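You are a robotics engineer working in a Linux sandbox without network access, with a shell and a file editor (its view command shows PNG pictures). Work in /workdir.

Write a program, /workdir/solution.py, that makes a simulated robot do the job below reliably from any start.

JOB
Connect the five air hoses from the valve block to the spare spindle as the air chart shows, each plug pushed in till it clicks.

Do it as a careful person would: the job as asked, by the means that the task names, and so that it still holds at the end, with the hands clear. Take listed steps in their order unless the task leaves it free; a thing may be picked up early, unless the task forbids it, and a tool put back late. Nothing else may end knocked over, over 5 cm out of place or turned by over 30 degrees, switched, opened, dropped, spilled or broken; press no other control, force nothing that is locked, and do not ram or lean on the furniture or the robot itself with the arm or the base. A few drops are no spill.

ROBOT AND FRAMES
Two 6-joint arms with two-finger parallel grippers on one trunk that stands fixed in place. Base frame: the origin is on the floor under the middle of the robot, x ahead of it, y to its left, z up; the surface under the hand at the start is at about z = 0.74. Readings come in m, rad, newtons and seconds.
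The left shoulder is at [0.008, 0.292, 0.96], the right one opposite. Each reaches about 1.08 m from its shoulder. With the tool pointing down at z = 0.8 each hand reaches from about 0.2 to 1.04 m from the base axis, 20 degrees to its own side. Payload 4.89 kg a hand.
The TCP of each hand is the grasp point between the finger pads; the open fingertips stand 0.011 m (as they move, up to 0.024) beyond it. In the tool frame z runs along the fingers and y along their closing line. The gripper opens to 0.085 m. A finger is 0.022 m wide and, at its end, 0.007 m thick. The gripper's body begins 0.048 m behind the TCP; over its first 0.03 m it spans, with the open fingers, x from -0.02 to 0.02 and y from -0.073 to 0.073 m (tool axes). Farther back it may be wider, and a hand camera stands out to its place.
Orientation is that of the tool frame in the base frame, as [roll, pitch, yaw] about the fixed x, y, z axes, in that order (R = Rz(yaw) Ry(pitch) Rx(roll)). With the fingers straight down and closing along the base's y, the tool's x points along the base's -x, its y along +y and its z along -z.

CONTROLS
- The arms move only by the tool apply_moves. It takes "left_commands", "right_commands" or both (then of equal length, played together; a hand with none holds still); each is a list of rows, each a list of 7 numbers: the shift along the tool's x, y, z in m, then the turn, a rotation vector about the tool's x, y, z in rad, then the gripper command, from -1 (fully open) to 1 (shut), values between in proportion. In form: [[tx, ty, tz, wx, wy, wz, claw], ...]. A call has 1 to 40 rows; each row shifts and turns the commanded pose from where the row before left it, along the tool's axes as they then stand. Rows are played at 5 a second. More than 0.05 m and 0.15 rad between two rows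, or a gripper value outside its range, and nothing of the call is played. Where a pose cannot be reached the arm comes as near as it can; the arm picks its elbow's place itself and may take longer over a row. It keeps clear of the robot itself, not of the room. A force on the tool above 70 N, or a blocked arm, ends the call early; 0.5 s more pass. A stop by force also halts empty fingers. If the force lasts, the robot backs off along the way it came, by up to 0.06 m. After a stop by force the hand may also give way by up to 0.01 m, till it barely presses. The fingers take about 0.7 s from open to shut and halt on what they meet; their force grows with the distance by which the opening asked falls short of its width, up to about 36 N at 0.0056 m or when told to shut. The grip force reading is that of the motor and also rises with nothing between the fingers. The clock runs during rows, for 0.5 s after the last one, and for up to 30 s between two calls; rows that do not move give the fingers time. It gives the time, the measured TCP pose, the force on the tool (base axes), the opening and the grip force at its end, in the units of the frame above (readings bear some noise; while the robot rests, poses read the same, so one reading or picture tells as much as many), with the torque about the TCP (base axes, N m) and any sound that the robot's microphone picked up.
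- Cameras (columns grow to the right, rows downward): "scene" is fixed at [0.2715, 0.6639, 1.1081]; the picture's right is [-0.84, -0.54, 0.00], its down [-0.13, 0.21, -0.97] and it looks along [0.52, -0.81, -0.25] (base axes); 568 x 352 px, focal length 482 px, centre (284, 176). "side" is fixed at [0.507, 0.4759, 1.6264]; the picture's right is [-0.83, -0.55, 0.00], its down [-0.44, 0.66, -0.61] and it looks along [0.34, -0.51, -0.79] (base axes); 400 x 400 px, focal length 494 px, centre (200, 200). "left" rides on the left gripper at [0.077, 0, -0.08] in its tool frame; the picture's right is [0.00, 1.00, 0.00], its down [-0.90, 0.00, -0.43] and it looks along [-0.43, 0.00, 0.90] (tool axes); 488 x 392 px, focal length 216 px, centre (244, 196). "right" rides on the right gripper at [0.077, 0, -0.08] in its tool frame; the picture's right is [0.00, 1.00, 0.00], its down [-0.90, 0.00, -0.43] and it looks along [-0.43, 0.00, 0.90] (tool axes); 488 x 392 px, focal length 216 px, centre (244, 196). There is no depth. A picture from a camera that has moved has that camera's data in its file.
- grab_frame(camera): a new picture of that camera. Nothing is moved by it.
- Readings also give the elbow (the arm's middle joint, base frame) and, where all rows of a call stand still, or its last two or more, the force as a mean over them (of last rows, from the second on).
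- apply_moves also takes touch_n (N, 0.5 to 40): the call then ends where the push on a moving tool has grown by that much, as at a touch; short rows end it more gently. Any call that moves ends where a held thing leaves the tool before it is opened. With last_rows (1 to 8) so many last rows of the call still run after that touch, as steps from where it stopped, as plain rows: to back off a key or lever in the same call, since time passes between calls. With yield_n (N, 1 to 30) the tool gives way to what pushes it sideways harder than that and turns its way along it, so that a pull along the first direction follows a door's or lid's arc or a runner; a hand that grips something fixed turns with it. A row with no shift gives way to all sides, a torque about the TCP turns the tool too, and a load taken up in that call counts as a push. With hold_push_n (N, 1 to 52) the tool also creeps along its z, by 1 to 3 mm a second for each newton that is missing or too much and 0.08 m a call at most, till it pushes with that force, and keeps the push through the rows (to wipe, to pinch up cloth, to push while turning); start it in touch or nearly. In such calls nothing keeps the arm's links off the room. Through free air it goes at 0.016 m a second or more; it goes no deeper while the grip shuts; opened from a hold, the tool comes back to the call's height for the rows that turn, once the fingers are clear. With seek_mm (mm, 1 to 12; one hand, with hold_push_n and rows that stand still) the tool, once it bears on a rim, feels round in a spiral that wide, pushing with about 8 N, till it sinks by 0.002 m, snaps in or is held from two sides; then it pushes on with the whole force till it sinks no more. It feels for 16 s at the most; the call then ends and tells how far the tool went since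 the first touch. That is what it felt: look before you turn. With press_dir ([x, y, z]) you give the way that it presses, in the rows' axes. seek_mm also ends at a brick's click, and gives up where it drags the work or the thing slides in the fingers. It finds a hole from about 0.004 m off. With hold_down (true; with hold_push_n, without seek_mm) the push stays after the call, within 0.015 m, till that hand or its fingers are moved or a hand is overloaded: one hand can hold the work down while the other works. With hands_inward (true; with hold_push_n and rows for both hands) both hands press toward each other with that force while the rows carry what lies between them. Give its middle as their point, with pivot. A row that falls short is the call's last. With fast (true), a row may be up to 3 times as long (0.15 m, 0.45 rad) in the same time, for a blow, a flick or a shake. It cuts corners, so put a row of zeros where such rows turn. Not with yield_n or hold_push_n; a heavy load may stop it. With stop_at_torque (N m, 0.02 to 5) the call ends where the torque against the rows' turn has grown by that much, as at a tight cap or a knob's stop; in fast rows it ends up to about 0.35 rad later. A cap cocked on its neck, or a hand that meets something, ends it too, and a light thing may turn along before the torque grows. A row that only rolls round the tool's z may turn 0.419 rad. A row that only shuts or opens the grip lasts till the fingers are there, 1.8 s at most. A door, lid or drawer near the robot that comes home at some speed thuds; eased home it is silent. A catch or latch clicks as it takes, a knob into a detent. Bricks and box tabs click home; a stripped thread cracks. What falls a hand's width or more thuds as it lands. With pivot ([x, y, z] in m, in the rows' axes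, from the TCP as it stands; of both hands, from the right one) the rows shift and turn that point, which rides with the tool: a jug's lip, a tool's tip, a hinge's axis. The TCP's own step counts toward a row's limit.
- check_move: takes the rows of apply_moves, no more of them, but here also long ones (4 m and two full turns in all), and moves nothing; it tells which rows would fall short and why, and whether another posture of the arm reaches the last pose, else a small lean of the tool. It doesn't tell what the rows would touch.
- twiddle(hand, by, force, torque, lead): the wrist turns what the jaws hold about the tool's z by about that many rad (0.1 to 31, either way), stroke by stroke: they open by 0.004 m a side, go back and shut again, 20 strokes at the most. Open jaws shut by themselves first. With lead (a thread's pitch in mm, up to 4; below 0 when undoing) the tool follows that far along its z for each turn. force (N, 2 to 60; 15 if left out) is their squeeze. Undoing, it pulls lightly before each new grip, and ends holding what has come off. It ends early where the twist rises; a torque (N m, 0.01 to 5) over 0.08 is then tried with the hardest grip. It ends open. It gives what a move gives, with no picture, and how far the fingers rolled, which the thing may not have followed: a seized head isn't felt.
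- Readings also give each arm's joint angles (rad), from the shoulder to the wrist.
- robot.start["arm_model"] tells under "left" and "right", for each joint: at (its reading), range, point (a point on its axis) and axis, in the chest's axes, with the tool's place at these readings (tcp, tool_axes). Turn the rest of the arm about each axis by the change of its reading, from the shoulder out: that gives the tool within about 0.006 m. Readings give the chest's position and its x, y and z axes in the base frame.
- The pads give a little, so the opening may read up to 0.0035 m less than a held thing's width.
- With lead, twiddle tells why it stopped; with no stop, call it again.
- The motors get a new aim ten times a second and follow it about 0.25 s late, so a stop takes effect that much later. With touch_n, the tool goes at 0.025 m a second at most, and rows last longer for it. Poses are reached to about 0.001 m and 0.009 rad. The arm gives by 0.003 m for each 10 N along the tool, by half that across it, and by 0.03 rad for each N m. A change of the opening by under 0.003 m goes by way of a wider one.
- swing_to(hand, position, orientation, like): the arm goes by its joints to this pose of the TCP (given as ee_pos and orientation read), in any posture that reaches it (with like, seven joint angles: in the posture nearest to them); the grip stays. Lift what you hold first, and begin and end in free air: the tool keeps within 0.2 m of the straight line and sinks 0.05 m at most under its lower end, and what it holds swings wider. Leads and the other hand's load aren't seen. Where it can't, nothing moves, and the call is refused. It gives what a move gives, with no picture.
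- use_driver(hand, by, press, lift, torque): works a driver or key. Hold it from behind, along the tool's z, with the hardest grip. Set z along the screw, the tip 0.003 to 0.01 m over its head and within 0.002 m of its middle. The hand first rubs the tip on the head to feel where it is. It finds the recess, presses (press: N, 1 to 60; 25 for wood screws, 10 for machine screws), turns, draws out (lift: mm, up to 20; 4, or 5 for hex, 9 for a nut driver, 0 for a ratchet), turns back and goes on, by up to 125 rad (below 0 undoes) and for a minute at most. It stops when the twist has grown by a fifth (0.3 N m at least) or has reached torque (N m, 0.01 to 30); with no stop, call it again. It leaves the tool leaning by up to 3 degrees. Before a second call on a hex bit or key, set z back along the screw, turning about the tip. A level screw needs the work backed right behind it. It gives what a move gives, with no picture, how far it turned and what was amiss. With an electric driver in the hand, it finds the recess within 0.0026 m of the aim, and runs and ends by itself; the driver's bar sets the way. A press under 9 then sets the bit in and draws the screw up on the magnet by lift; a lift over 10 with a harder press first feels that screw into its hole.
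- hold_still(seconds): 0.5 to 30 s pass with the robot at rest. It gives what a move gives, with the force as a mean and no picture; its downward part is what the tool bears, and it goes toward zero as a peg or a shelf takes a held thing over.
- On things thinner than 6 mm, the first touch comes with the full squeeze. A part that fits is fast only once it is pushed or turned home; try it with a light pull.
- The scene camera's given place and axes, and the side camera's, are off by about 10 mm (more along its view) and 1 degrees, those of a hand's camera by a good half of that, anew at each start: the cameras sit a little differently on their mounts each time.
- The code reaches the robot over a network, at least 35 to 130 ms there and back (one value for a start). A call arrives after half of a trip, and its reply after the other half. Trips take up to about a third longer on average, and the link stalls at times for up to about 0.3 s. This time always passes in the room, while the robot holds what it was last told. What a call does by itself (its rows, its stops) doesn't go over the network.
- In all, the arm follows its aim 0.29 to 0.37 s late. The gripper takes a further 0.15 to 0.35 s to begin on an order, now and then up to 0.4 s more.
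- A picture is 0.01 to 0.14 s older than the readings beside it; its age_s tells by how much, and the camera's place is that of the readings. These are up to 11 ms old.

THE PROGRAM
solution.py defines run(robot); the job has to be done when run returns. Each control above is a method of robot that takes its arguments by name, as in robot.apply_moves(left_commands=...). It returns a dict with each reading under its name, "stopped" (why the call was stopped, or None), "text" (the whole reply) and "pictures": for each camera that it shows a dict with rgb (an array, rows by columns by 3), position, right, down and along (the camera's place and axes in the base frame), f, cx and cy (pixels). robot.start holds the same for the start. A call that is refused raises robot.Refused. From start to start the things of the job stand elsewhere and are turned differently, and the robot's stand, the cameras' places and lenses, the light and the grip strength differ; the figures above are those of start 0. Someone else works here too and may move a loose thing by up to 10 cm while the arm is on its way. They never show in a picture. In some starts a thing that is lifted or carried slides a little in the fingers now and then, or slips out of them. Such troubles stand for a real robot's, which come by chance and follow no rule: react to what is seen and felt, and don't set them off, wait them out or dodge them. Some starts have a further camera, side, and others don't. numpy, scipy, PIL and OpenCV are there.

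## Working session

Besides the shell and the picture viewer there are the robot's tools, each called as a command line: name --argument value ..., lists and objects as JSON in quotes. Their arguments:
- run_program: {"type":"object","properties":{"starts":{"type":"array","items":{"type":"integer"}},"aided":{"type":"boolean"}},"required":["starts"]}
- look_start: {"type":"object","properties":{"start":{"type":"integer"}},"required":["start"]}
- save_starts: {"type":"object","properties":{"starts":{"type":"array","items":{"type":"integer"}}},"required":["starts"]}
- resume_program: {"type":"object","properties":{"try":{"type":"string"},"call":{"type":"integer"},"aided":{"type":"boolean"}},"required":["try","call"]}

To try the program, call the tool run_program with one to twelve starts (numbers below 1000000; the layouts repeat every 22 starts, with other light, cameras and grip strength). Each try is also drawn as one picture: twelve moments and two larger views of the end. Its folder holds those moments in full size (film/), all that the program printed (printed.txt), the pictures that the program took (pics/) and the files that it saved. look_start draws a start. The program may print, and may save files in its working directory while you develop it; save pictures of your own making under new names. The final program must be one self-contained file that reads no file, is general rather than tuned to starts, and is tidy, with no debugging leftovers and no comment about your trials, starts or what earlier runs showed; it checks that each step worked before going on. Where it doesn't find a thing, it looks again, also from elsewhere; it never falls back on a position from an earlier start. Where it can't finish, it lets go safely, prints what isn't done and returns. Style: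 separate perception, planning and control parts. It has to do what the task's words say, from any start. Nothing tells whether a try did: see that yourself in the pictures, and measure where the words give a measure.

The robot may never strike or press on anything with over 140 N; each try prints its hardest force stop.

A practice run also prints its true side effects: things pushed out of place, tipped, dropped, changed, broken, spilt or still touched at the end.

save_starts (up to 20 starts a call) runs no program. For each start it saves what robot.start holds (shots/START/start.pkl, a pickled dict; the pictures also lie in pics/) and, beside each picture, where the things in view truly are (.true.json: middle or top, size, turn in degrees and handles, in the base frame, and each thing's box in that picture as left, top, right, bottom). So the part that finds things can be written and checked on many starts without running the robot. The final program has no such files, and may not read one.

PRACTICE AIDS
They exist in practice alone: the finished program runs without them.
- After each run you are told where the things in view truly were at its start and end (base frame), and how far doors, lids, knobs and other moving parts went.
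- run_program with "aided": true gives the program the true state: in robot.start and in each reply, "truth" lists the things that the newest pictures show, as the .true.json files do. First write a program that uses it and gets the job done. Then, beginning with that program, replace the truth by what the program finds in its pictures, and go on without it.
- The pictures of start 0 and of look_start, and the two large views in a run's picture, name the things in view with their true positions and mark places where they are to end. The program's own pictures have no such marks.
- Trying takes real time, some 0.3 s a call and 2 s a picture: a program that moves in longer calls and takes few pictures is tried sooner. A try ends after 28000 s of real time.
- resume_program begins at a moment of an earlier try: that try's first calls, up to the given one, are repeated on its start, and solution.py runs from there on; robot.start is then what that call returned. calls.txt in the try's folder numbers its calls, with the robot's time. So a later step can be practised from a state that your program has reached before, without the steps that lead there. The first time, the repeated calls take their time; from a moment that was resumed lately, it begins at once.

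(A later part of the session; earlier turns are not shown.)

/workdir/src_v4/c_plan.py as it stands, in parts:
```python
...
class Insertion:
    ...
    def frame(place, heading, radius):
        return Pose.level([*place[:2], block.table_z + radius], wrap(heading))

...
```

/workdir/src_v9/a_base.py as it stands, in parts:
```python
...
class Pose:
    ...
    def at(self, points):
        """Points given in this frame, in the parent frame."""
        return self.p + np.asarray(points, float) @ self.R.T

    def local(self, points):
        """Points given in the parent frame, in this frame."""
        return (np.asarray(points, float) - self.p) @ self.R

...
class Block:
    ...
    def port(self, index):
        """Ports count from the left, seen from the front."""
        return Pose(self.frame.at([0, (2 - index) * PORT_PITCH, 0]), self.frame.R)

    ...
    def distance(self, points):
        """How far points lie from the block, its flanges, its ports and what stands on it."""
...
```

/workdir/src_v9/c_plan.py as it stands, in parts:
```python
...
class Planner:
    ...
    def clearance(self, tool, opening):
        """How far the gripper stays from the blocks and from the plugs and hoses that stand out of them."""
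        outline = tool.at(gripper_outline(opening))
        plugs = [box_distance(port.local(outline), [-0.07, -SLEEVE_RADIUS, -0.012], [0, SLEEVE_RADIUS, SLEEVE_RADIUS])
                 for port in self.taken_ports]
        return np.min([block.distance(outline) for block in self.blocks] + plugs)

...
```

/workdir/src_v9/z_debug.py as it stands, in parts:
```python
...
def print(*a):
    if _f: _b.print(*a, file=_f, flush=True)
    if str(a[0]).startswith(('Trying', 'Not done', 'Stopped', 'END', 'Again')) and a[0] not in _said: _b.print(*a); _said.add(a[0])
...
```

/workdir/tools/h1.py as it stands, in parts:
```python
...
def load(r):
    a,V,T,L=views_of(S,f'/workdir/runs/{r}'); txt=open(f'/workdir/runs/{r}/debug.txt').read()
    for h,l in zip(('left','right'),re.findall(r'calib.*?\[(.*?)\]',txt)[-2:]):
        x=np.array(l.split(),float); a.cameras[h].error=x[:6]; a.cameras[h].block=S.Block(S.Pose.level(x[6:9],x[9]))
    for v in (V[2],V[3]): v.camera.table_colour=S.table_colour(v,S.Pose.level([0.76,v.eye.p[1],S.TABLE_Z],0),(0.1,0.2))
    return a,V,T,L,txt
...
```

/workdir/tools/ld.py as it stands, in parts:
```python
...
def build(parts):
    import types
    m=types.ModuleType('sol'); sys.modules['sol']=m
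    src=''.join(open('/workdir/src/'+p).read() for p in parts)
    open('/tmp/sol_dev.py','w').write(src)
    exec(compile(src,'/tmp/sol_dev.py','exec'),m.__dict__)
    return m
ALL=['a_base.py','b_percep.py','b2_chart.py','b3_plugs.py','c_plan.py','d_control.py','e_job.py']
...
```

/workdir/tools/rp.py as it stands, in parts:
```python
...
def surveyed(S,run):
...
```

```bash
cd /workdir && cat src/b_percep.py src/b2_chart.py src/b3_plugs.py
```

```text
# ======================================================================================
# Perception: cameras and colours
# ======================================================================================

class Camera:
    """What is known of a hand camera: its mount on the tool and the colour it gives the table."""

    def __init__(self, picture, tool):
        axes = np.column_stack([picture["right"], picture["down"], picture["along"]])
        self.nominal = tool.inverse() @ Pose(np.array(picture["position"]), Rotation.from_matrix(axes).as_matrix())
        self.error = np.zeros(6)
        self.table_colour = None
        self.K = np.array([[picture["f"], 0, picture["cx"] - 0.5], [0, picture["f"], picture["cy"] - 0.5], [0, 0, 1]])

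    @property
    def mount(self):
        return self.nominal @ Pose(self.error[:3], Rotation.from_rotvec(self.error[3:]).as_matrix())

    def tool_to_see(self, point, axes, distance, above_axis):
        """The tool pose that shows `point` that many radians above the middle of the picture."""
        sight = axes @ self.mount.R @ [0, -np.sin(above_axis), np.cos(above_axis)]
        return Pose(point - distance * sight - axes @ self.mount.p, axes)


class View:
    """A picture of a hand camera with the tool pose at which it was taken."""

    def __init__(self, rgb, tool, camera):
        self.rgb, self.tool, self.camera = np.asarray(rgb, np.float32)[..., :3], tool, camera

    @property
    def eye(self):
        return self.tool @ self.camera.mount

    @property
    def balanced(self):
        return self.rgb / self.camera.table_colour

    @cached_property
    def colours(self):
        return colour_maps(self.balanced)

    def project(self, points):
        q = self.eye.local(points) @ self.camera.K.T
        return q[..., :2] / np.maximum(q[..., 2:], 1e-3)

    def unwarp(self, image, origin, column_step, row_step, size):
        """The image laid onto a plane in the room; `size` is (columns, rows)."""
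        eye = self.eye
        H = self.camera.K @ eye.R.T @ np.column_stack([column_step, row_step, origin - eye.p])
        return cv2.warpPerspective(image, H, size, flags=cv2.INTER_LINEAR | cv2.WARP_INVERSE_MAP)

    def above_fingers(self):
        """The part of the picture that the gripper never hides."""
        mask = np.zeros(self.rgb.shape[:2], np.float32)
        mask[:int(self.camera.K[1, 2] + 0.1 * self.camera.K[1, 1])] = 1
        return mask


def ramp(values, low, high):
    return np.clip((values - low) / (high - low), 0, 1)


def table_colour(view, frame, half_size):
    """The median colour of a patch of the table."""
    steps = np.linspace(-1, 1, 40)
    patch = frame.at([[half_size[0] * a, half_size[1] * b, 0] for a in steps for b in steps])
    u, v = np.round(view.project(patch)).astype(int).T
    inside = (u >= 0) & (u < view.rgb.shape[1]) & (v >= 0) & (v < view.above_fingers()[:, 0].sum())
    return np.median(view.rgb[v[inside], u[inside]], axis=0)


def colour_maps(balanced):
    """For each hose colour, how much each pixel is of it, from 0 to 1."""
    r, g, b = np.moveaxis(cv2.GaussianBlur(balanced, (0, 0), 0.6), 2, 0)
    across, along = 0.866 * (g - b), r - (g + b) / 2
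    hue = np.degrees(np.arctan2(across, along))
    saturation = np.hypot(across, along) / (np.maximum(np.maximum(r, g), b) + 0.1)
    gaps = {name: np.abs((hue - value + 180) % 360 - 180) for name, value in HUES.items()}
    maps = {}
    for name, gap in gaps.items():
        rival = np.min([other for key, other in gaps.items() if key != name], axis=0)
        faint = {"yellow": 0.28, "green": 0.13}.get(name, 0.21)
        maps[name] = (ramp(rival - gap, -4, 4) * ramp(gap, 40, 28) * ramp(saturation, faint, faint + 0.2)
                      ).astype(np.float32)
    return maps


# ======================================================================================
# Perception: the ports
# ======================================================================================

def find_blocks(views):
    """Rough poses of the blue and the black row of brass ports, with how clearly each was seen."""
    step, origin, size = 0.002, np.array([0.5, -0.8, TABLE_Z + PORT_HEIGHT]), (800, 320)
    found = {"valve": (0.0, None), "spindle": (0.0, None)}
    for view in views:
        maps, usable = view.colours, view.above_fingers()
        dark = ramp(view.balanced.max(axis=2), 0.7, 0.5) * (1 - maps["blue"])
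        layers = np.dstack([maps["yellow"] + maps["orange"], maps["blue"], dark]) * usable[..., None]
        flat = view.unwarp(layers.astype(np.float32), origin, [0, step, 0], [step, 0, 0], size)
        flat = cv2.GaussianBlur(flat, (0, 0), 0.005 / step)
        for heading in np.radians(np.arange(-30, 31, 1.5)):
            def along_row(layer, place):
                shift = place * PORT_PITCH / step * np.array([np.cos(heading), -np.sin(heading)])
                return cv2.warpAffine(flat[..., layer], np.column_stack([np.eye(2), -shift]), size)

            rings = np.array([along_row(0, place) for place in range(-2, 3)])
            gaps = np.arange(-1.5, 2)
            brass = (rings.mean(axis=0) + rings.min(axis=0)) / 2 - np.mean([along_row(0, g) for g in gaps], axis=0)
            for name, layer in (("valve", 1), ("spindle", 2)):
                score = brass * np.mean([along_row(layer, g) for g in gaps], axis=0)
                row, column = np.unravel_index(score.argmax(), score.shape)
                if score[row, column] > found[name][0]:
                    position = origin + step * np.array([row, column, 0]) - [0.006, 0, 0]
                    found[name] = (score[row, column], Block(Pose.level(position, heading)))
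    return found


def find_bore(view, port, search):
    """The pixel of a port's dark bore, looked for within `search` of where it should be."""
    step = 0.0004
    half, margin = int(0.8 * PORT_RADIUS / step), int(search / step)
    radius = step * np.hypot(*np.mgrid[-half:half + 1, -half:half + 1])
    ring = ramp(radius, BORE_RADIUS - 0.001, BORE_RADIUS + 0.001) - 1
    ring = (ring - ring[radius < half * step].mean()) * (radius < half * step)
    r, g, b = np.moveaxis(view.balanced, 2, 0)
    reach = half + margin
    patch = view.unwarp(((r + g) / 2 - b).astype(np.float32), port.at([0, -reach * step, -reach * step]),
                        port.R[:, 1] * step, port.R[:, 2] * step, (2 * reach + 1,) * 2)
    if patch.std() < 0.03:
        return None
    score = np.nan_to_num(cv2.matchTemplate(patch, ring.astype(np.float32), cv2.TM_CCOEFF_NORMED,
                                            mask=(radius < half * step).astype(np.float32)), posinf=0, neginf=0)
    strength = cv2.matchTemplate(patch, ring.astype(np.float32), cv2.TM_CCORR) / (ring ** 2).sum()
    score[strength < 0.12] = 0
    row, column = np.unravel_index(score.argmax(), score.shape)
    if score[row, column] < 0.85 or not (0 < row < 2 * margin and 0 < column < 2 * margin):
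        return None
    row, column = peak(score, row, column)
    return view.project(port.at([0, (column - margin) * step, (row - margin) * step]))


def peak(score, row, column):
    """A maximum's place between the pixels."""
    def offset(before, here, after):
        return np.clip(0.5 * (before - after) / min(before - 2 * here + after, -1e-9), -0.5, 0.5)

    return (row + offset(*score[row - 1:row + 2, column]), column + offset(*score[row, column - 1:column + 2]))


def calibrate(views, block):
    """Fit a block's pose and the mount of the camera to the bores seen in its views.

    Returns the block and whether the fit can be trusted.
    """
    camera = views[0].camera
    for search in (0.022, 0.008, 0.003):
        sightings = [(view, index, find_bore(view, block.port(index), search)) for view in views for index in range(5)]
        sightings = [sighting for sighting in sightings if sighting[2] is not None]
        if len(sightings) < 8:
            return block, False

        def misfit(x):
            camera.error = x[:6]
            mouths = Block(Pose.level(x[6:9], x[9])).mouths
            pixels = np.ravel([view.project(mouths[index]) - pixel for view, index, pixel in sightings])
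            return np.r_[pixels / 0.15, x[:3] / 0.005, x[3:6] / 0.012]

        fit = least_squares(misfit, np.r_[camera.error, block.frame.p, block.frame.heading],
                            loss="soft_l1", x_scale=1e-3)
        errors = 0.15 * np.linalg.norm(misfit(fit.x)[:-6].reshape(-1, 2), axis=1)
        block = Block(Pose.level(fit.x[6:9], fit.x[9]))
    good = [sighting for sighting, error in zip(sightings, errors) if error < 0.7]
    trusted = len({index for _, index, _ in good}) == 5 and len({id(view) for view, _, _ in good}) >= 4
    print("calib", len(sightings), len(good), np.median(errors).round(3), fit.x.round(4), (np.sqrt(np.diag(np.linalg.inv(fit.jac.T @ fit.jac)))*1e3).round(2))  # DEBUG
    return block, trusted and len(good) >= 14


# ======================================================================================
# Perception: the chart
# ======================================================================================

def colour_bars(colour_map):
    """The end pixels of the longest level bars in a colour map."""
    mask = cv2.morphologyEx((colour_map > 0.3).astype(np.uint8), cv2.MORPH_CLOSE, np.ones((3, 31), np.uint8))
    labels, count = ndimage.label(mask, np.ones((3, 3)))
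    bars = []
    for box, label in zip(ndimage.find_objects(labels), range(1, count + 1)):
        rows, columns = np.nonzero(labels[box] == label)
        if columns.max() > max(40, 2 * rows.max()):
            ends = [(end, rows[np.abs(columns - end) <= 3].mean()) for end in (0, columns.max())]
            bars.append(np.array(ends) + [box[1].start, box[0].start])
    return sorted(bars, key=lambda ends: ends[0, 0] - ends[1, 0])[:3]


def find_chart(upright):
    """The colours of the chart's lines, and the map from (bar lengths, lines) to the picture's pixels."""
    maps = colour_maps(upright)
    grid = np.array([(end, line) for line in range(5) for end in (0, 1)], float)
    best = (3.0, None, None)
    for bars in product(*(colour_bars(maps[colour]) for colour in HUES)):
        order = np.argsort([ends[:, 1].mean() for ends in bars])
        pixels = np.concatenate([bars[i] for i in order])
        H, _ = cv2.findHomography(grid, pixels)
        if H is not None:
            error = np.abs(cv2.perspectiveTransform(grid[None], H)[0] - pixels).max()
            if error < best[0]:
                best = (error, [list(HUES)[i] for i in order], H)
    return best[1:]


def port_labels(view, block):
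    """The lettering above each of a block's ports."""
    step, size = 0.0004, (120, 42)
    grey = view.rgb.mean(axis=2)
    corner = [PORT_LENGTH, size[0] / 2 * step, LABEL_HEIGHT - PORT_HEIGHT + size[1] / 2 * step]
    labels = []
    for index in range(5):
        cell = view.unwarp(grey, block.port(index).at(corner), -step * block.frame.R[:, 1], -step * UP, size)
        rows, columns = np.nonzero(cell <= (np.percentile(cell, 75) + cell.min()) / 2)
        labels.append(cell[max(rows.min() - 3, 0):rows.max() + 4, max(columns.min() - 4, 0):columns.max() + 5])
    return labels


def chart_cells(grey, H, middle):
    """The five cells of one column of the chart, with some of their surroundings."""
    cell = np.array([[1 / 290, 0, middle - 90 / 290], [0, 1 / 56, -32 / 56], [0, 0, 1]])
    return [cv2.warpPerspective(grey, H @ np.array([[1, 0, 0], [0, 1, line], [0, 0, 1]]) @ cell, (180, 64),
                                flags=cv2.INTER_CUBIC | cv2.WARP_INVERSE_MAP) for line in range(5)]


def pair_labels(cells, labels):
    """For each cell the index of the label with the same lettering; None if that isn't clear."""
    def likeness(cell, label):
        return max(cv2.matchTemplate(cv2.pyrDown(cell), cv2.resize(label, None, fx=wide, fy=high),
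                                     cv2.TM_CCOEFF_NORMED).max()
                   for wide in np.arange(0.4, 0.61, 0.02) for high in (0.44, 0.51, 0.58, 0.65))

    table = np.array([[likeness(cell, label) for label in labels] for cell in cells])
    (second, _), (first, order) = sorted((table[range(5), order].sum(), order) for order in permutations(range(5)))[-2:]
    DBG.append((cells, labels, table[range(5), order].round(2), round(float(first - second), 2)))  # DEBUG
    return order if first - second > 0.1 and table[range(5), order].min() > 0.5 else None


def read_chart(view, labels):
    """For each block, the index of the port of each colour; None if the chart can't be read."""
    upright = np.ascontiguousarray(view.balanced[::-1, ::-1], np.float32)
    colours, H = find_chart(upright)
    if H is None:
        return None
    orders = {name: pair_labels(chart_cells(upright.mean(axis=2), H, middle), labels[name])
              for name, middle in (("valve", -0.125), ("spindle", 1.21))}
    if None in orders.values():
        return None
    return {name: dict(zip(colours, order)) for name, order in orders.items()}


# ======================================================================================
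# Perception: plugs and hoses
# ======================================================================================

@dataclass
class Plug:
    """A loose plug and how well it was seen. With a score of 0, the pose is where its hose is lost to sight."""
    pose: Pose
    score: float

    @property
    def in_sight(self):
        return self.score > 0.45

    @property
    def covered(self):
        return self.score < 0.65


class Ground:
    """The colours of a view laid onto a level plane around a frame, without the blocks and what is off the bench."""

    def __init__(self, view, blocks, frame, half_size, step):
        self.frame, self.step = frame, step
        self.half = np.round(np.array(half_size) / step).astype(int)
        clear = np.ones(view.rgb.shape[:2], np.float32)
        for block in blocks:
            for outline in block.outlines:
                if view.eye.local(outline)[:, 2].min() > 0.01:
                    cv2.fillConvexPoly(clear, cv2.convexHull(np.round(view.project(outline)).astype(np.int32)), 0)

        size = tuple(2 * self.half + 1)
        rows, columns = np.indices(size[::-1])
        self.points = frame.at(step * np.dstack([columns - self.half[0], rows - self.half[1], 0 * rows]))
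        on_bench = np.all([block.from_edge(self.points) > -STEM_END for block in blocks], axis=0)

        def flat(image):
            steps = step * frame.R[:, 0], step * frame.R[:, 1]
            return on_bench * view.unwarp(image * clear, self.points[0, 0], *steps, size)

        self.seen = flat(1)
        self.layers = {colour: flat(layer) for colour, layer in view.colours.items()}
        self.brass = self.layers["yellow"] + self.layers["orange"]
        self.cluttered = np.minimum(sum(self.layers.values()), 1)

    @cached_property
    def plugs(self):
        """For each colour, the likely places of its plugs."""
        return {colour: match_plugs(self, colour, np.radians(np.arange(0, 360, 15))) for colour in HUES}

    @cached_property
    def tall(self):
        """The part of the clutter that is plugs, which stand higher than hoses."""
        tall = np.zeros_like(self.seen)
        for colour, matches in self.plugs.items():
            for plug in (plug for plug in matches if plug.score > 0.5):
                off_axis = box_distance(plug.pose.local(self.points), [FERRULE_END, 0, 0], [STEM_END - 0.006, 0, 0])
                tall = np.maximum(tall, (off_axis < 0.011) * np.minimum(self.layers[colour] + self.brass, 1))
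        return tall

    def sample(self, layer, points):
        q = self.frame.local(points)[..., :2] / self.step + self.half
        return ndimage.map_coordinates(layer, [q[..., 1], q[..., 0]], order=1)


@lru_cache(maxsize=None)
def plug_filters(heading, step, shape):
    """The spectra of filters for the layers of a plug's own colour and of brass; a plug in full view gives about 1."""
    v, u = np.meshgrid(*(step * size * fft.fftfreq(size) for size in shape), indexing="ij")
    x, y = u * np.cos(heading) + v * np.sin(heading), v * np.cos(heading) - u * np.sin(heading)

    def box(start, end, half_width):
        return ramp(np.minimum(np.minimum(x - start, end - x), half_width - np.abs(y)), -step, step)

    def mean_of(area):
        return (area / area.sum()).astype(np.float32)

    sleeve = box(-SLEEVE_HALF, SLEEVE_HALF, SLEEVE_RADIUS)
    around = (box(-SLEEVE_HALF - 0.006, SLEEVE_HALF + 0.006, SLEEVE_RADIUS + 0.005)
              - np.maximum(sleeve, box(-1, 1, 0.006)))
    metal = box(SLEEVE_HALF, STEM_END, STEM_RADIUS) + box(FERRULE_END, -SLEEVE_HALF, FERRULE_RADIUS)
    flanks = sleeve - box(-SLEEVE_HALF, SLEEVE_HALF, HOSE_RADIUS) * 0.7
    behind, ahead = box(-0.044, -0.032, HOSE_RADIUS), box(0.034, 0.042, 0.01)
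    own = 0.75 * (mean_of(flanks) - mean_of(np.maximum(around, 0))) + 0.12 * mean_of(behind) - 0.5 * mean_of(ahead)
    return np.conj(fft.rfft2([own, 0.13 * mean_of(metal)]))


def match_plugs(ground, colour, headings):
    """The likely plugs of this colour, the best first; x points from the sleeve's middle to the tip."""
    rows, columns = ground.seen.shape
    shape = tuple(fft.next_fast_len(size + int(0.046 / ground.step), real=True) for size in (rows, columns))
    spectra = fft.rfft2([ground.layers[colour], ground.brass], shape)
    scores = [fft.irfft2((spectra * plug_filters(heading, ground.step, shape)).sum(axis=0), shape)[:rows, :columns]
              for heading in headings]
    best, which = np.max(scores, axis=0), np.argmax(scores, axis=0)
    tops = (best == ndimage.maximum_filter(best, int(0.05 / ground.step))) & (best > 0.3)
    found = [Plug(Pose.level(ground.points[r, c], ground.frame.heading + headings[which[r, c]]), best[r, c])
             for r, c in zip(*np.nonzero(tops))]
    return sorted(found, key=lambda plug: -plug.score)


def refine_plug(view, blocks, colour, plug, search):
    """The plug as it is seen within `search` of where it is thought to be."""
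    for step, margin, headings in ((0.0015, search, np.radians(np.arange(0, 360, 10))),
                                   (0.0005, 0.003, np.radians(np.arange(-10, 11, 2)))):
        found = match_plugs(Ground(view, blocks, plug.pose, [0.046 + margin] * 2, step), colour, headings)
        plug = found[0] if found else Plug(plug.pose, 0.0)
    return plug


def plug_again(view, blocks, colour, plug):
    """A plug in a closer view. If hoses hide it there, it keeps its pose; None if it has gone."""
    seen = refine_plug(view, blocks, colour, plug, 0.02)
    print("  close", round(float(seen.score), 2), plug.pose.local(seen.pose.p), round(wrap(seen.pose.heading - plug.pose.heading), 2))  # DEBUG
    if not seen.covered:
        return seen if abs(np.sin(seen.pose.heading - plug.pose.heading)) < 0.5 else None
    sleeve = Ground(view, blocks, plug.pose, (SLEEVE_HALF, SLEEVE_RADIUS), 0.001)
    print("  hidden", sleeve.cluttered.mean(), sleeve.layers[colour].mean())  # DEBUG
    return Plug(plug.pose, 0.5) if sleeve.cluttered.mean() > 0.55 else None


def sleeve_shift(view, colour, plug):
    """How far along its axis a plug is from where it should be; None if no sleeve of this colour is there."""
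    ground = Ground(view, [], plug, (0.04, 0.007), 0.0005)
    x = (np.arange(ground.seen.shape[1]) - ground.half[0]) * ground.step
    flanks = ground.layers[colour][[0, 1, 2, 3, -4, -3, -2, -1]].mean(axis=0)
    sleeve = ndimage.uniform_filter1d(flanks, int(0.014 / ground.step))
    sleeve[np.abs(x + 0.006) > 0.016] = 0
    inside = np.argmax(sleeve - 10 * np.abs(x + 0.004))
    behind = np.nonzero(flanks[:inside] < 0.6 * sleeve[inside])[0]
    if sleeve[inside] < 0.5 or len(behind) == 0:
        return None
    eye = plug.local(view.eye.p)
    return x[behind[-1]] + SLEEVE_HALF + 0.0047 * abs((eye[0] + SLEEVE_HALF) / eye[2])


def trace_hose(ground, colour, place, course):
    """Frames along a hose from this place on, 6 mm apart, x pointing back."""
    frames, seen, doubt = [], 0, 0
    while doubt < 6 and len(frames) * 0.006 < HOSE_LENGTH:
        courses = course + np.radians(np.arange(-30, 31, 3))
        ways = np.column_stack([np.cos(courses), np.sin(courses), 0 * courses])
        colouring = ground.sample(ground.layers[colour], place + np.linspace(0.004, 0.02, 9)[:, None, None] * ways)
        course = np.average(courses, weights=np.exp(12 * colouring.mean(axis=0) - 4 * (courses - course) ** 2))
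        place = place + 0.006 * np.array([np.cos(course), np.sin(course), 0])
        frames.append(Pose.level(place, wrap(course + np.pi)))
        if ground.sample(ground.layers[colour], place[None])[0] > 0.4:
            seen, doubt = len(frames), 0
        else:
            doubt += 1 - 0.7 * ground.sample(ground.cluttered, place[None])[0]
    return frames[:seen]


def plug_with_hose(ground, colour, plug):
    """The plug and the frames along its hose. Which way round a covered plug lies, its hose tells."""
    turns = (0, np.pi) if plug.in_sight and plug.covered else (0,)
    plugs = [Plug(plug.pose @ Pose.level([0, 0, 0], angle), plug.score) for angle in turns]
    hoses = [trace_hose(ground, colour, way.pose.at([FERRULE_END * way.in_sight, 0, 0]), way.pose.heading + np.pi)
             for way in plugs]
    return max(zip(plugs, hoses), key=lambda pair: len(pair[1]))


def centre_on_hose(ground, colour, frame):
    """The frame shifted sideways onto the hose; None if the hose isn't there."""
    across = np.arange(-0.015, 0.015, 0.0005)
    points = frame.at([[[x, y, 0] for y in across] for x in (-0.005, 0, 0.005)])
    profile = ndimage.gaussian_filter1d(ground.sample(ground.layers[colour], points).mean(axis=0), 4, mode="constant")
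    return Pose(frame.at([0, across[profile.argmax()], 0]), frame.R) if profile.max() > 0.4 else None


def hose_ends(ground, colour):
    """Where the longest piece of a hose in view is lost to sight, x pointing onward."""
    labels, count = ndimage.label(ground.layers[colour] > 0.5)
    if count == 0:
        return []
    piece = np.argwhere(labels == 1 + np.bincount(labels.ravel())[1:].argmax())
    seed = ground.points[tuple(piece[len(piece) // 2])]
    trails = sorted((trace_hose(ground, colour, seed, course) for course in np.pi / 4 * np.arange(8)), key=len)
    ends = [trail[-1] for trail in trails[-4:] if len(trail) > 3]
    return [Plug(Pose.level(end.p, wrap(end.heading + np.pi)), 0.0) for end in ends]
```

```bash
cd /workdir && cat tools/sh.py; cat tools/b.sh; sh tools/b.sh 025_start524 200 | head -80; grep -n "^32[0-9]\|^33[0-2]" runs/025_start524/calls.txt | cut -c1-260
```

```text
# usage: sh.py cols scale run:call ... ; shows logged pictures upright
from ld import *
cache={}
ims=[]
for a in sys.argv[3:]:
    r,n=a.split(':')
    if r not in cache: cache[r]=pickle.load(open(f'/workdir/runs/{r}/log.pkl','rb'))['calls']
    for k in n.split(','):
        k=int(k)
        while cache[r][k-1][0]!='grab_frame': k+=1
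        name,kw,rep=cache[r][k-1]
        im=np.ascontiguousarray(rep['pictures'][kw['camera']]['rgb'][::-1,::-1,:3])
        cv2.putText(im,f'{r} #{k}',(5,15),0,0.5,(255,255,0),1); ims.append(im)
save(ims,int(sys.argv[1]),scale=float(sys.argv[2]))
# brief log: b.sh run [n]
awk '/^     #/{match($0,/#[0-9]+/); n=substr($0,RSTART,RLENGTH); next} /^  depth|^  HELD|^  short|^calib/{next} /^PLUG/{printf "\n%s %s",n,substr($0,6); next} /^  cand/{split($0,a,"), "); printf " |%s",substr(a[1],9); next} /^  close/{printf " c%s",$2; next} {gsub(/np.float64/,""); gsub(/opening [0-9.]*/,""); gsub(/  +/," "); printf " ;%s",substr($0,1,110)}' runs/$1/debug.txt | cut -c1-260 | head -${2:-200}
 ; edge {'r': [], 'o': [], 'y': [], 'g': [(0.71, 0.078)], 'b': [(0.7, 0.054)]}
#23 secure blue |(0.84, [0.639, -0.426], -1.61 c0.85 ; grasp r [ 0.639 -0.422] [ 0. 0. -1.] h -1.61 r 0.008 o 28 cost 0.08 fit None ; resting [ 0.705 -0.43 ] -1.61 |(0.86, [0.745, 0.311], 1.57
#38 valve orange 0 |(0.86, [0.745, 0.311], 1.57 c0.88 ; grasp l [0.746 0.307] [ 0. 0. -1.] h 1.57 r 0.008 o 28 cost 0.0 fit 0 ; edge {'r': [], 'o': [], 'y': [], 'g': [(0.69, 0.076)], 'b': [(0.65, 0.116)]} |(0.8, [0.67, 0.343], 1.57
#58 valve green 0 |(0.8, [0.67, 0.344], 1.57 c0.82 ; grasp l [0.67 0.339] [ 0. 0. -1.] h 1.57 r 0.008 o 28 cost 0.0 fit 0 ; edge {'r': [], 'o': [], 'y': [], 'g': [(0.64, 0.062)], 'b': [(0.7, 0.116)]} |(0.77, [0.8, 0.282], 1.64
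#77 valve yellow 0 |(0.79, [0.8, 0.282], 1.64 c0.84 ; grasp l [0.801 0.279] [ 0. 0. -1.] h 1.64 r 0.008 o 28 cost 0.0 fit 0 ; edge {'r': [], 'o': [], 'y': [], 'g': [(0.64, 0.062)], 'b': [(0.7, 0.116)]} |(0.81, [0.76, 0.206], 1.57
#96 valve red 0 |(0.82, [0.76, 0.206], 1.57 c0.84 ; grasp l [0.76 0.204] [ 0. 0. -1.] h 1.57 r 0.008 o 28 cost 0.0 fit 0 ; edge {'r': [], 'o': [], 'y': [], 'g': [(0.64, 0.062)], 'b': [(0.7, 0.116)]}
#113 valve blue 0 |(0.83, [0.653, 0.196], 1.41 c0.85 ; grasp l [0.653 0.194] [ 0. 0. -1.] h 1.41 r 0.008 o 28 cost 0.0 fit 0 ; edge {'r': [], 'o': [], 'y': [], 'g': [(0.63, 0.067)], 'b': [(0.67, 0.092)]} |(0.84, [0.764, -0.417], -1.54
#133 spindle red 0 |(0.85, [0.765, -0.417], -1.54 c0.86 ; grasp r [ 0.765 -0.413] [ 0. 0. -1.] h -1.54 r 0.008 o 28 cost 0.0 fit 0 ; edge {'r': [], 'o': [], 'y': [], 'g': [(0.66, 0.065)], 'b': [(0.62, 0.086)]} |(0.75, [0.669, -0.334], -1.38
#153 spindle blue 0 |(0.75, [0.67, -0.335], -1.38 c0.78 ; grasp r [ 0.675 -0.364] [ 0. 0. -1.] h -1.38 r 0.0037 o 13 cost 0.13 fit None ; resting [ 0.741 -0.362] -1.38 |(0.5, [0.721, -0.337], -1.24 |(0.52, [0.721, -0.337], -1.2 |(0.68, [0.721, -0.339], -1.12
#171 spindle blue 1 |(0.51, [0.721, -0.337], -1.24 |(0.52, [0.721, -0.337], -1.2 |(0.68, [0.721, -0.338], -1.12 c0.55 ; hidden 0.81280905 0.5286289 ; grasp r [ 0.72 -0.335] [ 0. 0. -1.] h -1.12 r 0.008 o 22 cost 0.17 fit None ; resting [ 0.795 -0.241] -1.12 |(
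#189 swap blue green
#189 spindle green 0 |(0.82, [0.795, -0.193], -0.07 c0.86 ; grasp r [ 0.79 -0.195] [ 0.01 0.12 -0.99] h -0.09 r 0.008 o 28 cost 0.03 fit 0 |(0.62, [0.797, -0.248], -0.79 |(0.74, [0.796, -0.246], -0.79
#209 spindle blue 2 |(0.62, [0.797, -0.248], -0.79 |(0.73, [0.795, -0.247], -0.79 c0.84 ; grasp r [ 0.792 -0.242] [ 0.11 -0.11 -0.99] h -0.79 r 0.008 o 28 cost 0.09 fit 0.15 ;Trying again: the fingers came down on something. |(0.62, [0.8, -0.243], -0.75 |(0.8,
#223 spindle blue 3 |(0.62, [0.799, -0.243], -0.75 |(0.79, [0.8, -0.243], -0.75 c0.84 ; grasp r [ 0.779 -0.223] [ 0. 0. -1.] h -0.75 r 0.005 o 22 cost 0.13 fit None ; resting [ 0.768 -0.18 ] -0.15 ; edge {'r': [], 'o': [], 'y': [], 'g': [], 'b': []}
#239 spindle orange 0 |(0.86, [0.831, -0.406], -0.49 c0.89 ; grasp r [ 0.806 -0.391] [ 0. 0. -1.] h -0.49 r 0.005 o 22 cost 0.13 fit None ; resting [ 0.769 -0.431] -0.49
#251 spindle orange 1 |(0.86, [0.794, -0.446], -0.52 c0.89 ; grasp r [ 0.792 -0.443] [ 0. 0. -1.] h -0.52 r 0.008 o 28 cost 0.0 fit 0 |(0.73, [0.781, -0.236], -0.72
#269 spindle blue 4 |(0.72, [0.782, -0.237], -0.72 c0.85 ; grasp r [ 0.78 -0.235] [ 0. 0. -1.] h -0.72 r 0.008 o 22 cost 0.01 fit 0 ;Trying again: the fingers came down on something. |(0.76, [0.781, -0.236], -0.72
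#279 spindle blue 5 |(0.75, [0.782, -0.236], -0.72 c0.84 ; grasp r [ 0.761 -0.218] [ 0. 0. -1.] h -0.72 r 0.005 o 22 cost 0.13 fit None ; resting [ 0.768 -0.171] -0.12 |(0.79, [0.785, -0.231], -0.72
#293 spindle blue 6 |(0.79, [0.785, -0.231], -0.72 ; grasp r [ 0.753 -0.203] [ 0. 0. -1.] h -0.71 r 0.003 o 18 cost 0.14 fit None ; resting [ 0.754 -0.169] -0.11 |(0.81, [0.784, -0.227], -0.72
#307 spindle blue 7 |(0.82, [0.784, -0.227], -0.72 ; grasp r [ 0.752 -0.2 ] [ 0. 0. -1.] h -0.69 r 0.003 o 18 cost 0.14 fit None ; resting [ 0.744 -0.17 ] -0.09 ; edge {'r': [], 'o': [], 'y': [], 'g': [], 'b': []}
#321 spindle yellow 0 |(0.85, [0.867, -0.415], -0.93 c0.89 ; grasp r [ 0.858 -0.41 ] [ 0.28 0.02 -0.96] h -0.96 r 0.008 o 22 cost 0.16 fit None ;Trying again: the fingers shut on nothing.
#331 spindle yellow 1 |(0.83, [0.87, -0.413], -0.89 c0.85 ; grasp r [ 0.844 -0.384] [ 0.27 -0.16 -0.95] h -0.93 r 0.005 o 22 cost 0.19 fit None ; resting [ 0.77 -0.389] -0.93
#343 spindle yellow 2 |(0.84, [0.797, -0.422], -0.98 c0.88 ; grasp r [ 0.795 -0.418] [ 0. 0. -1.] h -0.98 r 0.008 o 28 cost 0.0 fit 0
#360 spindle blue 8 |(0.77, [0.773, -0.236], -0.72 ; grasp r [ 0.729 -0.195] [ 0. 0. -1.] h -0.75 r 0.003 o 18 cost 0.15 fit None ; resting [ 0.752 -0.154] -0.75
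#372 spindle blue 9 |(0.8, [0.792, -0.197], -0.68 c0.84 ; grasp r [ 0.789 -0.195] [ 0. 0. -1.] h -0.61 r 0.008 o 28 cost 0.0 fit 0 ; gaps {'red': (1.0), 'orange': (1.5), 'yellow': (1.0), 'green': (1.0), 'blue': (1.0)} ; gaps {'red': (-0.6), 'orange': (-0.1), '
320:320 659.0 s apply_moves
321:321 659.1 s grab_frame
322:322 661.1 s apply_moves
323:323 661.2 s grab_frame
324:324 665.9 s apply_moves
325:325 666.0 s grab_frame
326:326 668.2 s apply_moves
327:327 671.3 s apply_moves
328:328 672.2 s apply_moves
329:329 673.9 s apply_moves
330:330 675.7 s apply_moves
331:331 678.4 s apply_moves
332:332 681.0 s apply_moves
```

```bash
cd /workdir/tools && python3 sh.py 2 1.6 025_start524:323,325,331,334 && cd .. && python3 - <<'E'
import pickle,numpy as np
c=pickle.load(open('runs/025_start524/log.pkl','rb'))['calls']
for k in (326,327,328,329):
    n,kw,r=c[k-1]
    print(k,n,{a:b for a,b in kw.items() if 'commands' not in a}, r['right_ee_pos'],r['right_orientation'],r['right_wrist_force'],r['right_wrist_torque'],r['right_width'],r['stopped'])
print(c[326][2]['text'])
E
```

```text
326 apply_moves {} [0.8436, -0.4122, 0.8207] [2.895, 0.145, 2.18] [-0.5, 0.7, 0.0] [-0.01, 0.02, 0.0] 0.0221 None
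327 apply_moves {'touch_n': 4} [0.8559, -0.409, 0.7737] [2.883, 0.152, 2.183] [-0.1, -0.5, -0.2] [0.01, 0.01, 0.02] 0.0221 stopped in row 12 (right hand): the force on the tool passed its limit at 70 N (the readings are from after the stop); the commanded pose is now the measured one
328 apply_moves {} [0.8566, -0.4091, 0.7743] [2.892, 0.15, 2.185] [-9.6, 2.6, 0.0] [-0.09, -0.49, 0.31] 0.0213 None
329 apply_moves {} [0.8599, -0.4109, 0.7791] [2.901, 0.141, 2.178] [0.7, 0.2, 8.0] [0.11, 0.02, 0.02] 0.0 None
time_s: 671.3
left_ee_pos: [0.6061, 0.2536, 1.0522]
left_orientation: [-3.141, -0.002, -3.139]
left_wrist_force: [0.4, 0.3, -0.1]
left_wrist_torque: [0.02, 0.01, 0.01]
left_width: 0.0256
left_grip_force: 0.0
left_joint angles: [0.059, 0.173, 0.0, 1.614, 1.785, 1.571, 0.063]
left_elbow: [0.1325, 0.4095, 1.3809]
right_ee_pos: [0.8559, -0.409, 0.7737]
right_orientation: [2.883, 0.152, 2.183]
right_wrist_force: [-0.1, -0.5, -0.2]
right_wrist_torque: [0.01, 0.01, 0.02]
right_width: 0.0221
right_grip_force: 0.2
right_joint angles: [-0.18, 0.864, 0.0, 1.431, 2.583, 1.491, 0.77]
right_elbow: [0.3789, -0.4714, 1.2369]
right joints allow a turn about the tool's z of: [2.269, -3.84]
chest position: [-0.0001, 0.0, 0.96]
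chest axes: [[1.0, 0.0, 0.0001], [0.0, 1.0, -0.0001], [-0.0001, 0.0001, 1.0]]
stops so far: 1, the hardest at 70 N
stopped in row 12 (right hand): the force on the tool passed its limit at 70 N (the readings are from after the stop); the commanded pose is now the measured one
```

View /workdir/v/a.png

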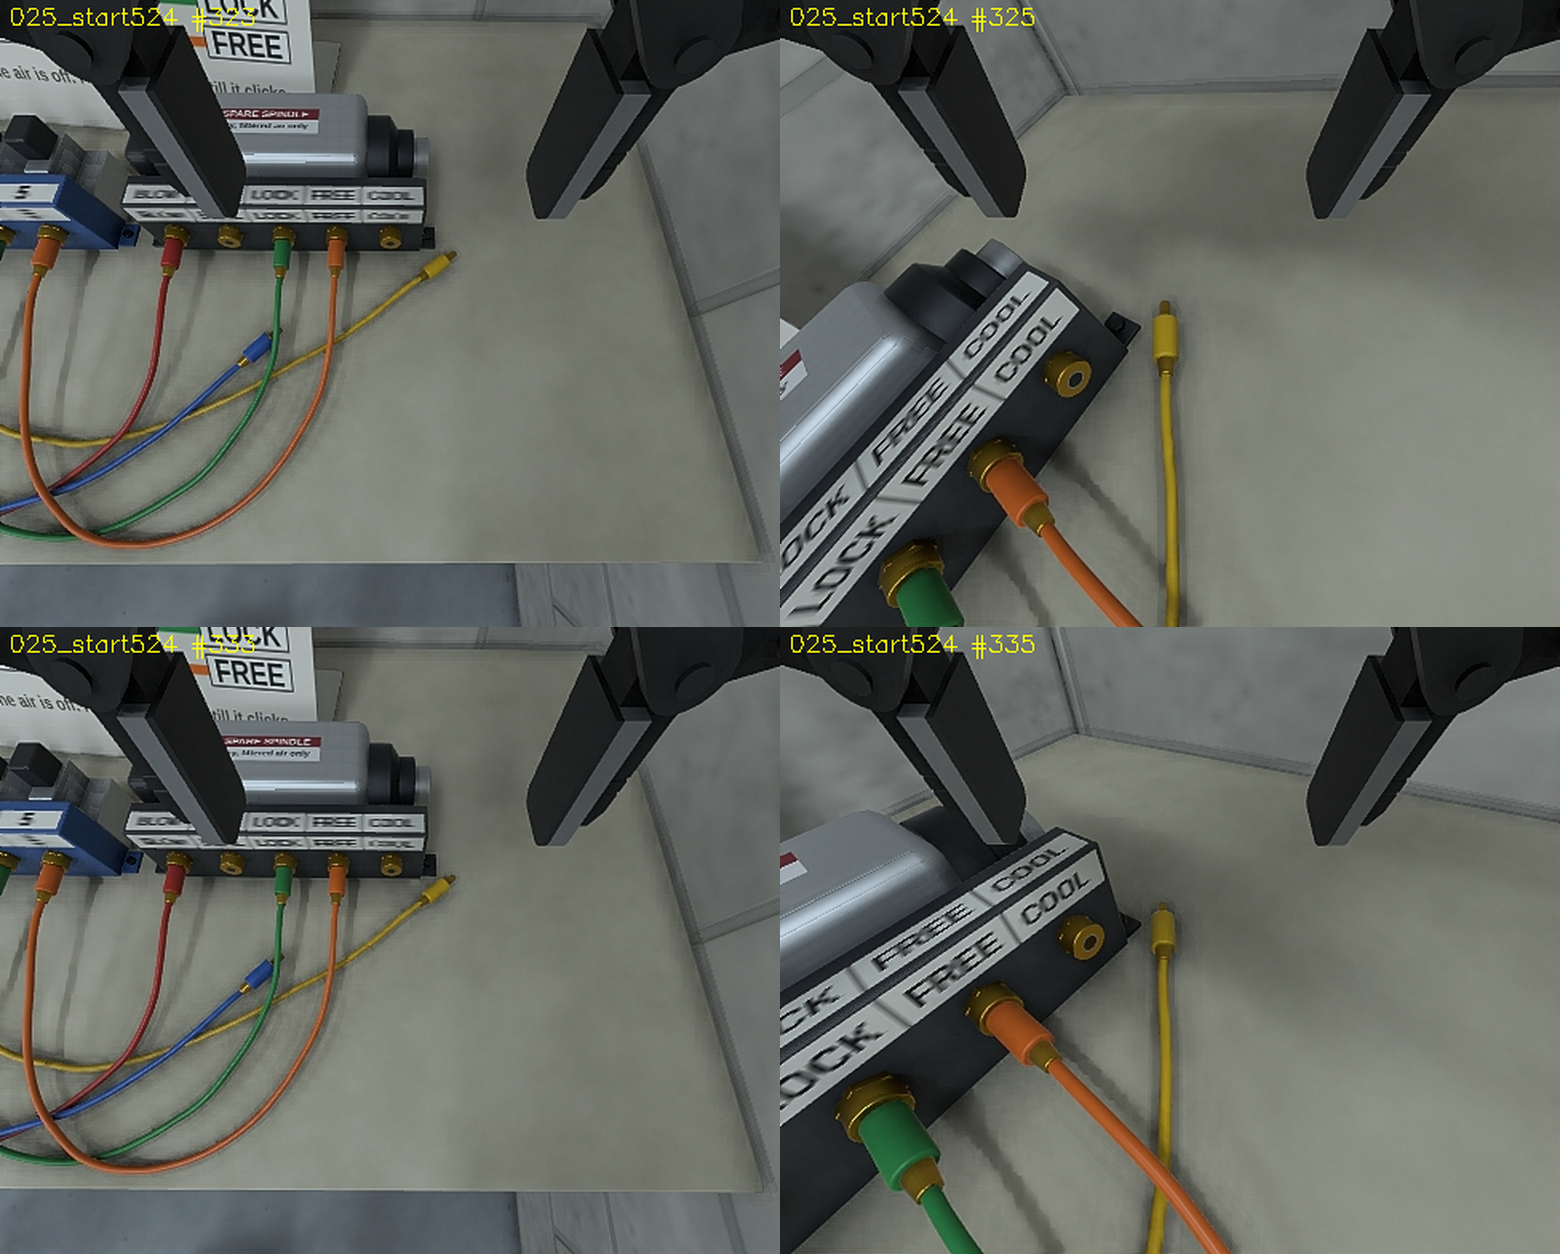

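```bash
cd /workdir/tools && cat ld.py; sed -n 1,60p rp.py; grep calib ../runs/025_start524/debug.txt
```

```text
import sys; sys.path.insert(0,'/workdir')
import pickle,time,numpy as np,cv2
from PIL import Image
import importlib.util
def build(parts):
    import types
    m=types.ModuleType('sol'); sys.modules['sol']=m
    src=''.join(open('/workdir/src/'+p).read() for p in parts)
    open('/tmp/sol_dev.py','w').write(src)
    exec(compile(src,'/tmp/sol_dev.py','exec'),m.__dict__)
    return m
ALL=['a_base.py','b_percep.py','b2_chart.py','b3_plugs.py','c_plan.py','d_control.py','e_job.py']
def views_of(S,path):
    L=pickle.load(open(path+'/log.pkl','rb'))
    class R: start=L['start']
    a=S.Arms(R); V={}; T={}
    for i,(n,k,rep) in enumerate(L['calls'],1):
        if n=='grab_frame':
            h=k['camera']; V[i]=S.View(rep['pictures'][h]['rgb'],a.pose(h),a.cameras[h]); V[i].hand=h; T[i]=rep.get('truth')
        elif 'left_ee_pos' in rep: a.state=rep
    return a,V,T,L
def save(ims,cols,out='/workdir/v/a.png',scale=1.0):
    ims=[Image.fromarray(np.clip(i,0,255).astype(np.uint8)).convert('RGB') for i in ims]
    ims=[i.resize((int(i.width*scale),int(i.height*scale)),Image.LANCZOS) for i in ims]
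    w=max(i.width for i in ims);h=max(i.height for i in ims)
    rows=(len(ims)+cols-1)//cols
    M=Image.new('RGB',(w*cols,h*rows))
    for k,i in enumerate(ims): M.paste(i,((k%cols)*w,(k//cols)*h))
    M.save(out)
def survey(S,s):
    P=pickle.load(open('/workdir/tools/prep.pkl','rb'))[s]
    a,V,T,L=views_of(S,f'/workdir/runs/008_start{s}')
    for h in a.cameras: a.cameras[h].error=P['err'][h]; a.cameras[h].table_colour=P['tc'][h]
    B={k:S.Block(S.Pose(*P[k])) for k in ('valve','spindle')}
    return a,V,T,B
SV=(0,1,2,4,5,6,7,8,9,10,11)
# offline reconstruction of the surveyed job from a run's log
from ld import *
class Stop(Exception): pass
class Fake:
    class Refused(Exception): pass
    def __init__(s,L): s.start=L['start']; s.calls=L['calls']; s.i=0
    def __getattr__(s,name):
        def call(**k):
            n,kk,rep=s.calls[s.i]; s.i+=1
            assert n==name,(n,name,s.i)
            return rep
        return call
def surveyed(S,run):
    import os
    S.DBG=[]; S.print=lambda *a:None
    L=pickle.load(open(f'/workdir/runs/{run}/log.pkl','rb'))
    J=S.Job(Fake(L))
    cache=f'/workdir/runs/{run}/survey.pkl'
    if os.path.exists(cache):
        P=pickle.load(open(cache,'rb'))
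        for h in S.SIDE: J.arms.cameras[h].error=P['err'][h]; J.arms.cameras[h].table_colour=P['tc'][h]
        J.blocks={k:S.Block(S.Pose(*P[k])) for k in ('valve','spindle')}; J.hands={'valve':'left','spindle':'right'}
    else:
        J.find_blocks(); J.measure_ports()
        pickle.dump({'err':{h:J.arms.cameras[h].error for h in S.SIDE},'tc':{h:J.arms.cameras[h].table_colour for h in S.SIDE},**{k:(b.frame.p,b.frame.R) for k,b in J.blocks.items()}},open(cache,'wb'))
    J.planner=S.Planner(L['start'],J.blocks.values())
    J.chart={'valve': {'blue': 0, 'red': 1, 'yellow': 2, 'green': 3, 'orange': 4}, 'spindle': {'blue': 1, 'red': 0, 'yellow': 4, 'green': 2, 'orange': 3}}
    V={}
    for i,(n,k,rep) in enumerate(L['calls'],1):
        if n=='grab_frame':
            h=k['camera']; V[i]=S.View(rep['pictures'][h]['rgb'],J.arms.pose(h),J.arms.cameras[h]); V[i].hand=h
        elif 'left_ee_pos' in rep: J.arms.state=rep
    del S.print
    return J,V,L
np.set_printoptions(precision=3,suppress=True,linewidth=200)
calib 20 20 0.1 [ 0.0004 -0.0004 -0.0007 -0.0039  0.0058 -0.0123  0.8759  0.0848  0.7821  0.0021] [0.56 0.49 0.19 2.27 2.99 1.59 0.12 0.08 0.14 2.76]
calib 24 23 0.248 [ 0.0013 -0.004   0.0134  0.0042 -0.0108  0.0018  0.876  -0.2551  0.781  -0.008 ] [0.63 0.42 0.21 2.03 3.84 2.18 0.13 0.07 0.18 4.  ]
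```

```bash
cd /workdir/tools && cat > corner.py <<'E'
from rp import *
from itertools import product
from scipy.spatial.transform import Rotation
S=build(ALL)
J,V,L=surveyed(S,'025_start524')
def dense(opening):
    half = opening / 2
    heights = np.arange(0, 0.12, 0.003)
    wide = np.interp(heights, [0, 0.02, 0.037, 0.051, 0.087], [*(half + np.array([0.008, 0.013, 0.015, 0.031])), 0.062])
    thick = np.interp(heights, [0.04, 0.05, 0.1, 0.11], [S.FINGER_HALF_WIDTH, 0.02, 0.02, 0.04])
    return np.array([[a * x, b * y, S.FINGER_END - h] for h, x, y in zip(heights, thick, wide) for a in np.linspace(-1,1,9) for b in np.linspace(-1,1,31)])
c=L['calls']
for k in (327,328,329):
    r=c[k-1][2]
    tool=S.Pose(np.array(r['right_ee_pos']),Rotation.from_euler('xyz',r['right_orientation']).as_matrix())
    o=dense(0.022); d=J.blocks['spindle'].distance(tool.at(o)); i=d.argmin()
    print(k,J.planner.clearance(tool,0.022),d.min(),o[i],J.blocks['spindle'].frame.local(tool.at(o[i])))
    b=J.blocks['spindle']
    print('corner in tool',tool.local(b.frame.at([S.PORT_LENGTH,-S.BLOCK_HALF_WIDTH,S.BLOCK_HEIGHT-S.PORT_HEIGHT])))
E
python3 corner.py
```

```text
327 0.004349049407298405 0.00019949451481227065 [-0.015  0.045 -0.033] [ 0.015 -0.14   0.038]
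corner in tool [-0.015  0.046 -0.034]
328 0.004438788311971283 0.00011250241860780164 [-0.015  0.045 -0.033] [ 0.016 -0.14   0.038]
corner in tool [-0.014  0.045 -0.034]
329 0.0036656470356834555 -0.0005496948675921265 [-0.01   0.044 -0.03 ] [ 0.017 -0.139  0.038]
corner in tool [-0.01   0.042 -0.031]
```

```bash
cd /workdir/tools && cat > corner2.py <<'E'
from rp import *
import glob,os
from itertools import product
from scipy.spatial.transform import Rotation
S=build(ALL)
sparse=S.gripper_outline
def dense(opening):
    half = opening / 2
    heights = np.arange(0, 0.12, 0.006)
    wide = np.interp(heights, [0, 0.02, 0.037, 0.051, 0.087], [*(half + np.array([0.008, 0.013, 0.015, 0.031])), 0.062])
    thick = np.interp(heights, [0.04, 0.05, 0.1, 0.11], [S.FINGER_HALF_WIDTH, 0.02, 0.02, 0.04])
    f=[[a * x, b * y, S.FINGER_END - h] for h, x, y in zip(heights, thick, wide) for a,b in product((-1,0,1),np.linspace(-1,1,15))]
    return np.array(f+list(product((0.06, 0.11), (-0.03, 0, 0.03), (-0.065, -0.11))))
for d in sorted(glob.glob('../runs/02[45]_*')):
    run=os.path.basename(d)
    J,V,L=surveyed(S,run)
    c=L['calls']; taken={}
    ports=[b.port(i) for b in J.blocks.values() for i in range(5)]
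    for k,(n,kw,r) in enumerate(c,1):
        if n!='apply_moves': continue
        h='left' if 'left_commands' in kw else 'right'
        tool=S.Pose(np.array(r[h+'_ee_pos']),Rotation.from_euler('xyz',r[h+'_orientation']).as_matrix())
        if any(l.startswith('heard') and ('snap' in l or 'click' in l) for l in r['text'].splitlines()):
            i=int(np.argmin([np.linalg.norm(p.p-tool.at([0,0,0.017])) for p in ports])); taken[i]=ports[i]
        if kw.get('touch_n')==4 and c[k-3][0]=='grab_frame':
            J.planner.taken_ports=list(taken.values())
            o=r[h+'_width']
            S.gripper_outline=sparse; a=J.planner.clearance(tool,o)
            S.gripper_outline=dense; b=J.planner.clearance(tool,o)
            J.planner.taken_ports=[]; bb=J.planner.clearance(tool,o)
            if b<0.004:
                print(run,k,h[0],tool.p,'sparse %.4f dense %.4f blocks %.4f'%(a,b,bb),'w',[c[k+j][2].get(h+'_width') for j in (1,)], r[h+'_wrist_force'])
E
python3 corner2.py
```

```text
024_start238 222 r [ 0.782 -0.19   0.764] sparse 0.0036 dense 0.0036 blocks 0.0091 w [0.0094] [0.0, 0.6, 1.2]
024_start304 216 r [ 0.858 -0.431  0.767] sparse 0.0033 dense 0.0033 blocks 0.0033 w [0.0158] [0.1, 0.0, 0.8]
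024_start348 411 l [ 0.853 -0.018  0.801] sparse -0.0065 dense -0.0068 blocks 0.0111 w [0.0157] [-0.9, 0.4, 2.8]
024_start348 423 l [ 0.867 -0.017  0.799] sparse -0.0074 dense -0.0074 blocks -0.0024 w [0.0309] [-1.1, 0.1, 1.3]
024_start348 505 l [ 0.853 -0.018  0.8  ] sparse -0.0072 dense -0.0072 blocks 0.0110 w [0.0156] [0.0, 0.8, 1.3]
024_start392 240 r [ 0.828 -0.367  0.764] sparse 0.0029 dense 0.0029 blocks 0.0029 w [0.0053] [-0.7, 0.0, 1.1]
025_start458 234 r [ 0.854 -0.432  0.766] sparse 0.0026 dense 0.0026 blocks 0.0026 w [0.0157] [-1.3, 0.4, 0.2]
025_start480 230 r [ 0.854 -0.417  0.767] sparse 0.0030 dense 0.0030 blocks 0.0030 w [0.0158] [1.0, -0.3, 1.2]
025_start524 217 r [ 0.792 -0.241  0.777] sparse 0.0058 dense 0.0022 blocks 0.0447 w [0.0277] [1.3, -0.1, 1.8]
025_start590 278 r [ 0.856 -0.424  0.769] sparse 0.0032 dense 0.0032 blocks 0.0032 w [0.016] [0.3, -0.3, 0.6]
025_start612 226 r [ 0.851 -0.411  0.767] sparse 0.0038 dense 0.0038 blocks 0.0038 w [0.0157] [0.1, -0.3, -0.7]
025_start656 210 r [ 0.837 -0.335  0.766] sparse 0.0031 dense 0.0031 blocks 0.0031 w [0.0002] [-0.7, 0.0, 0.7]
```

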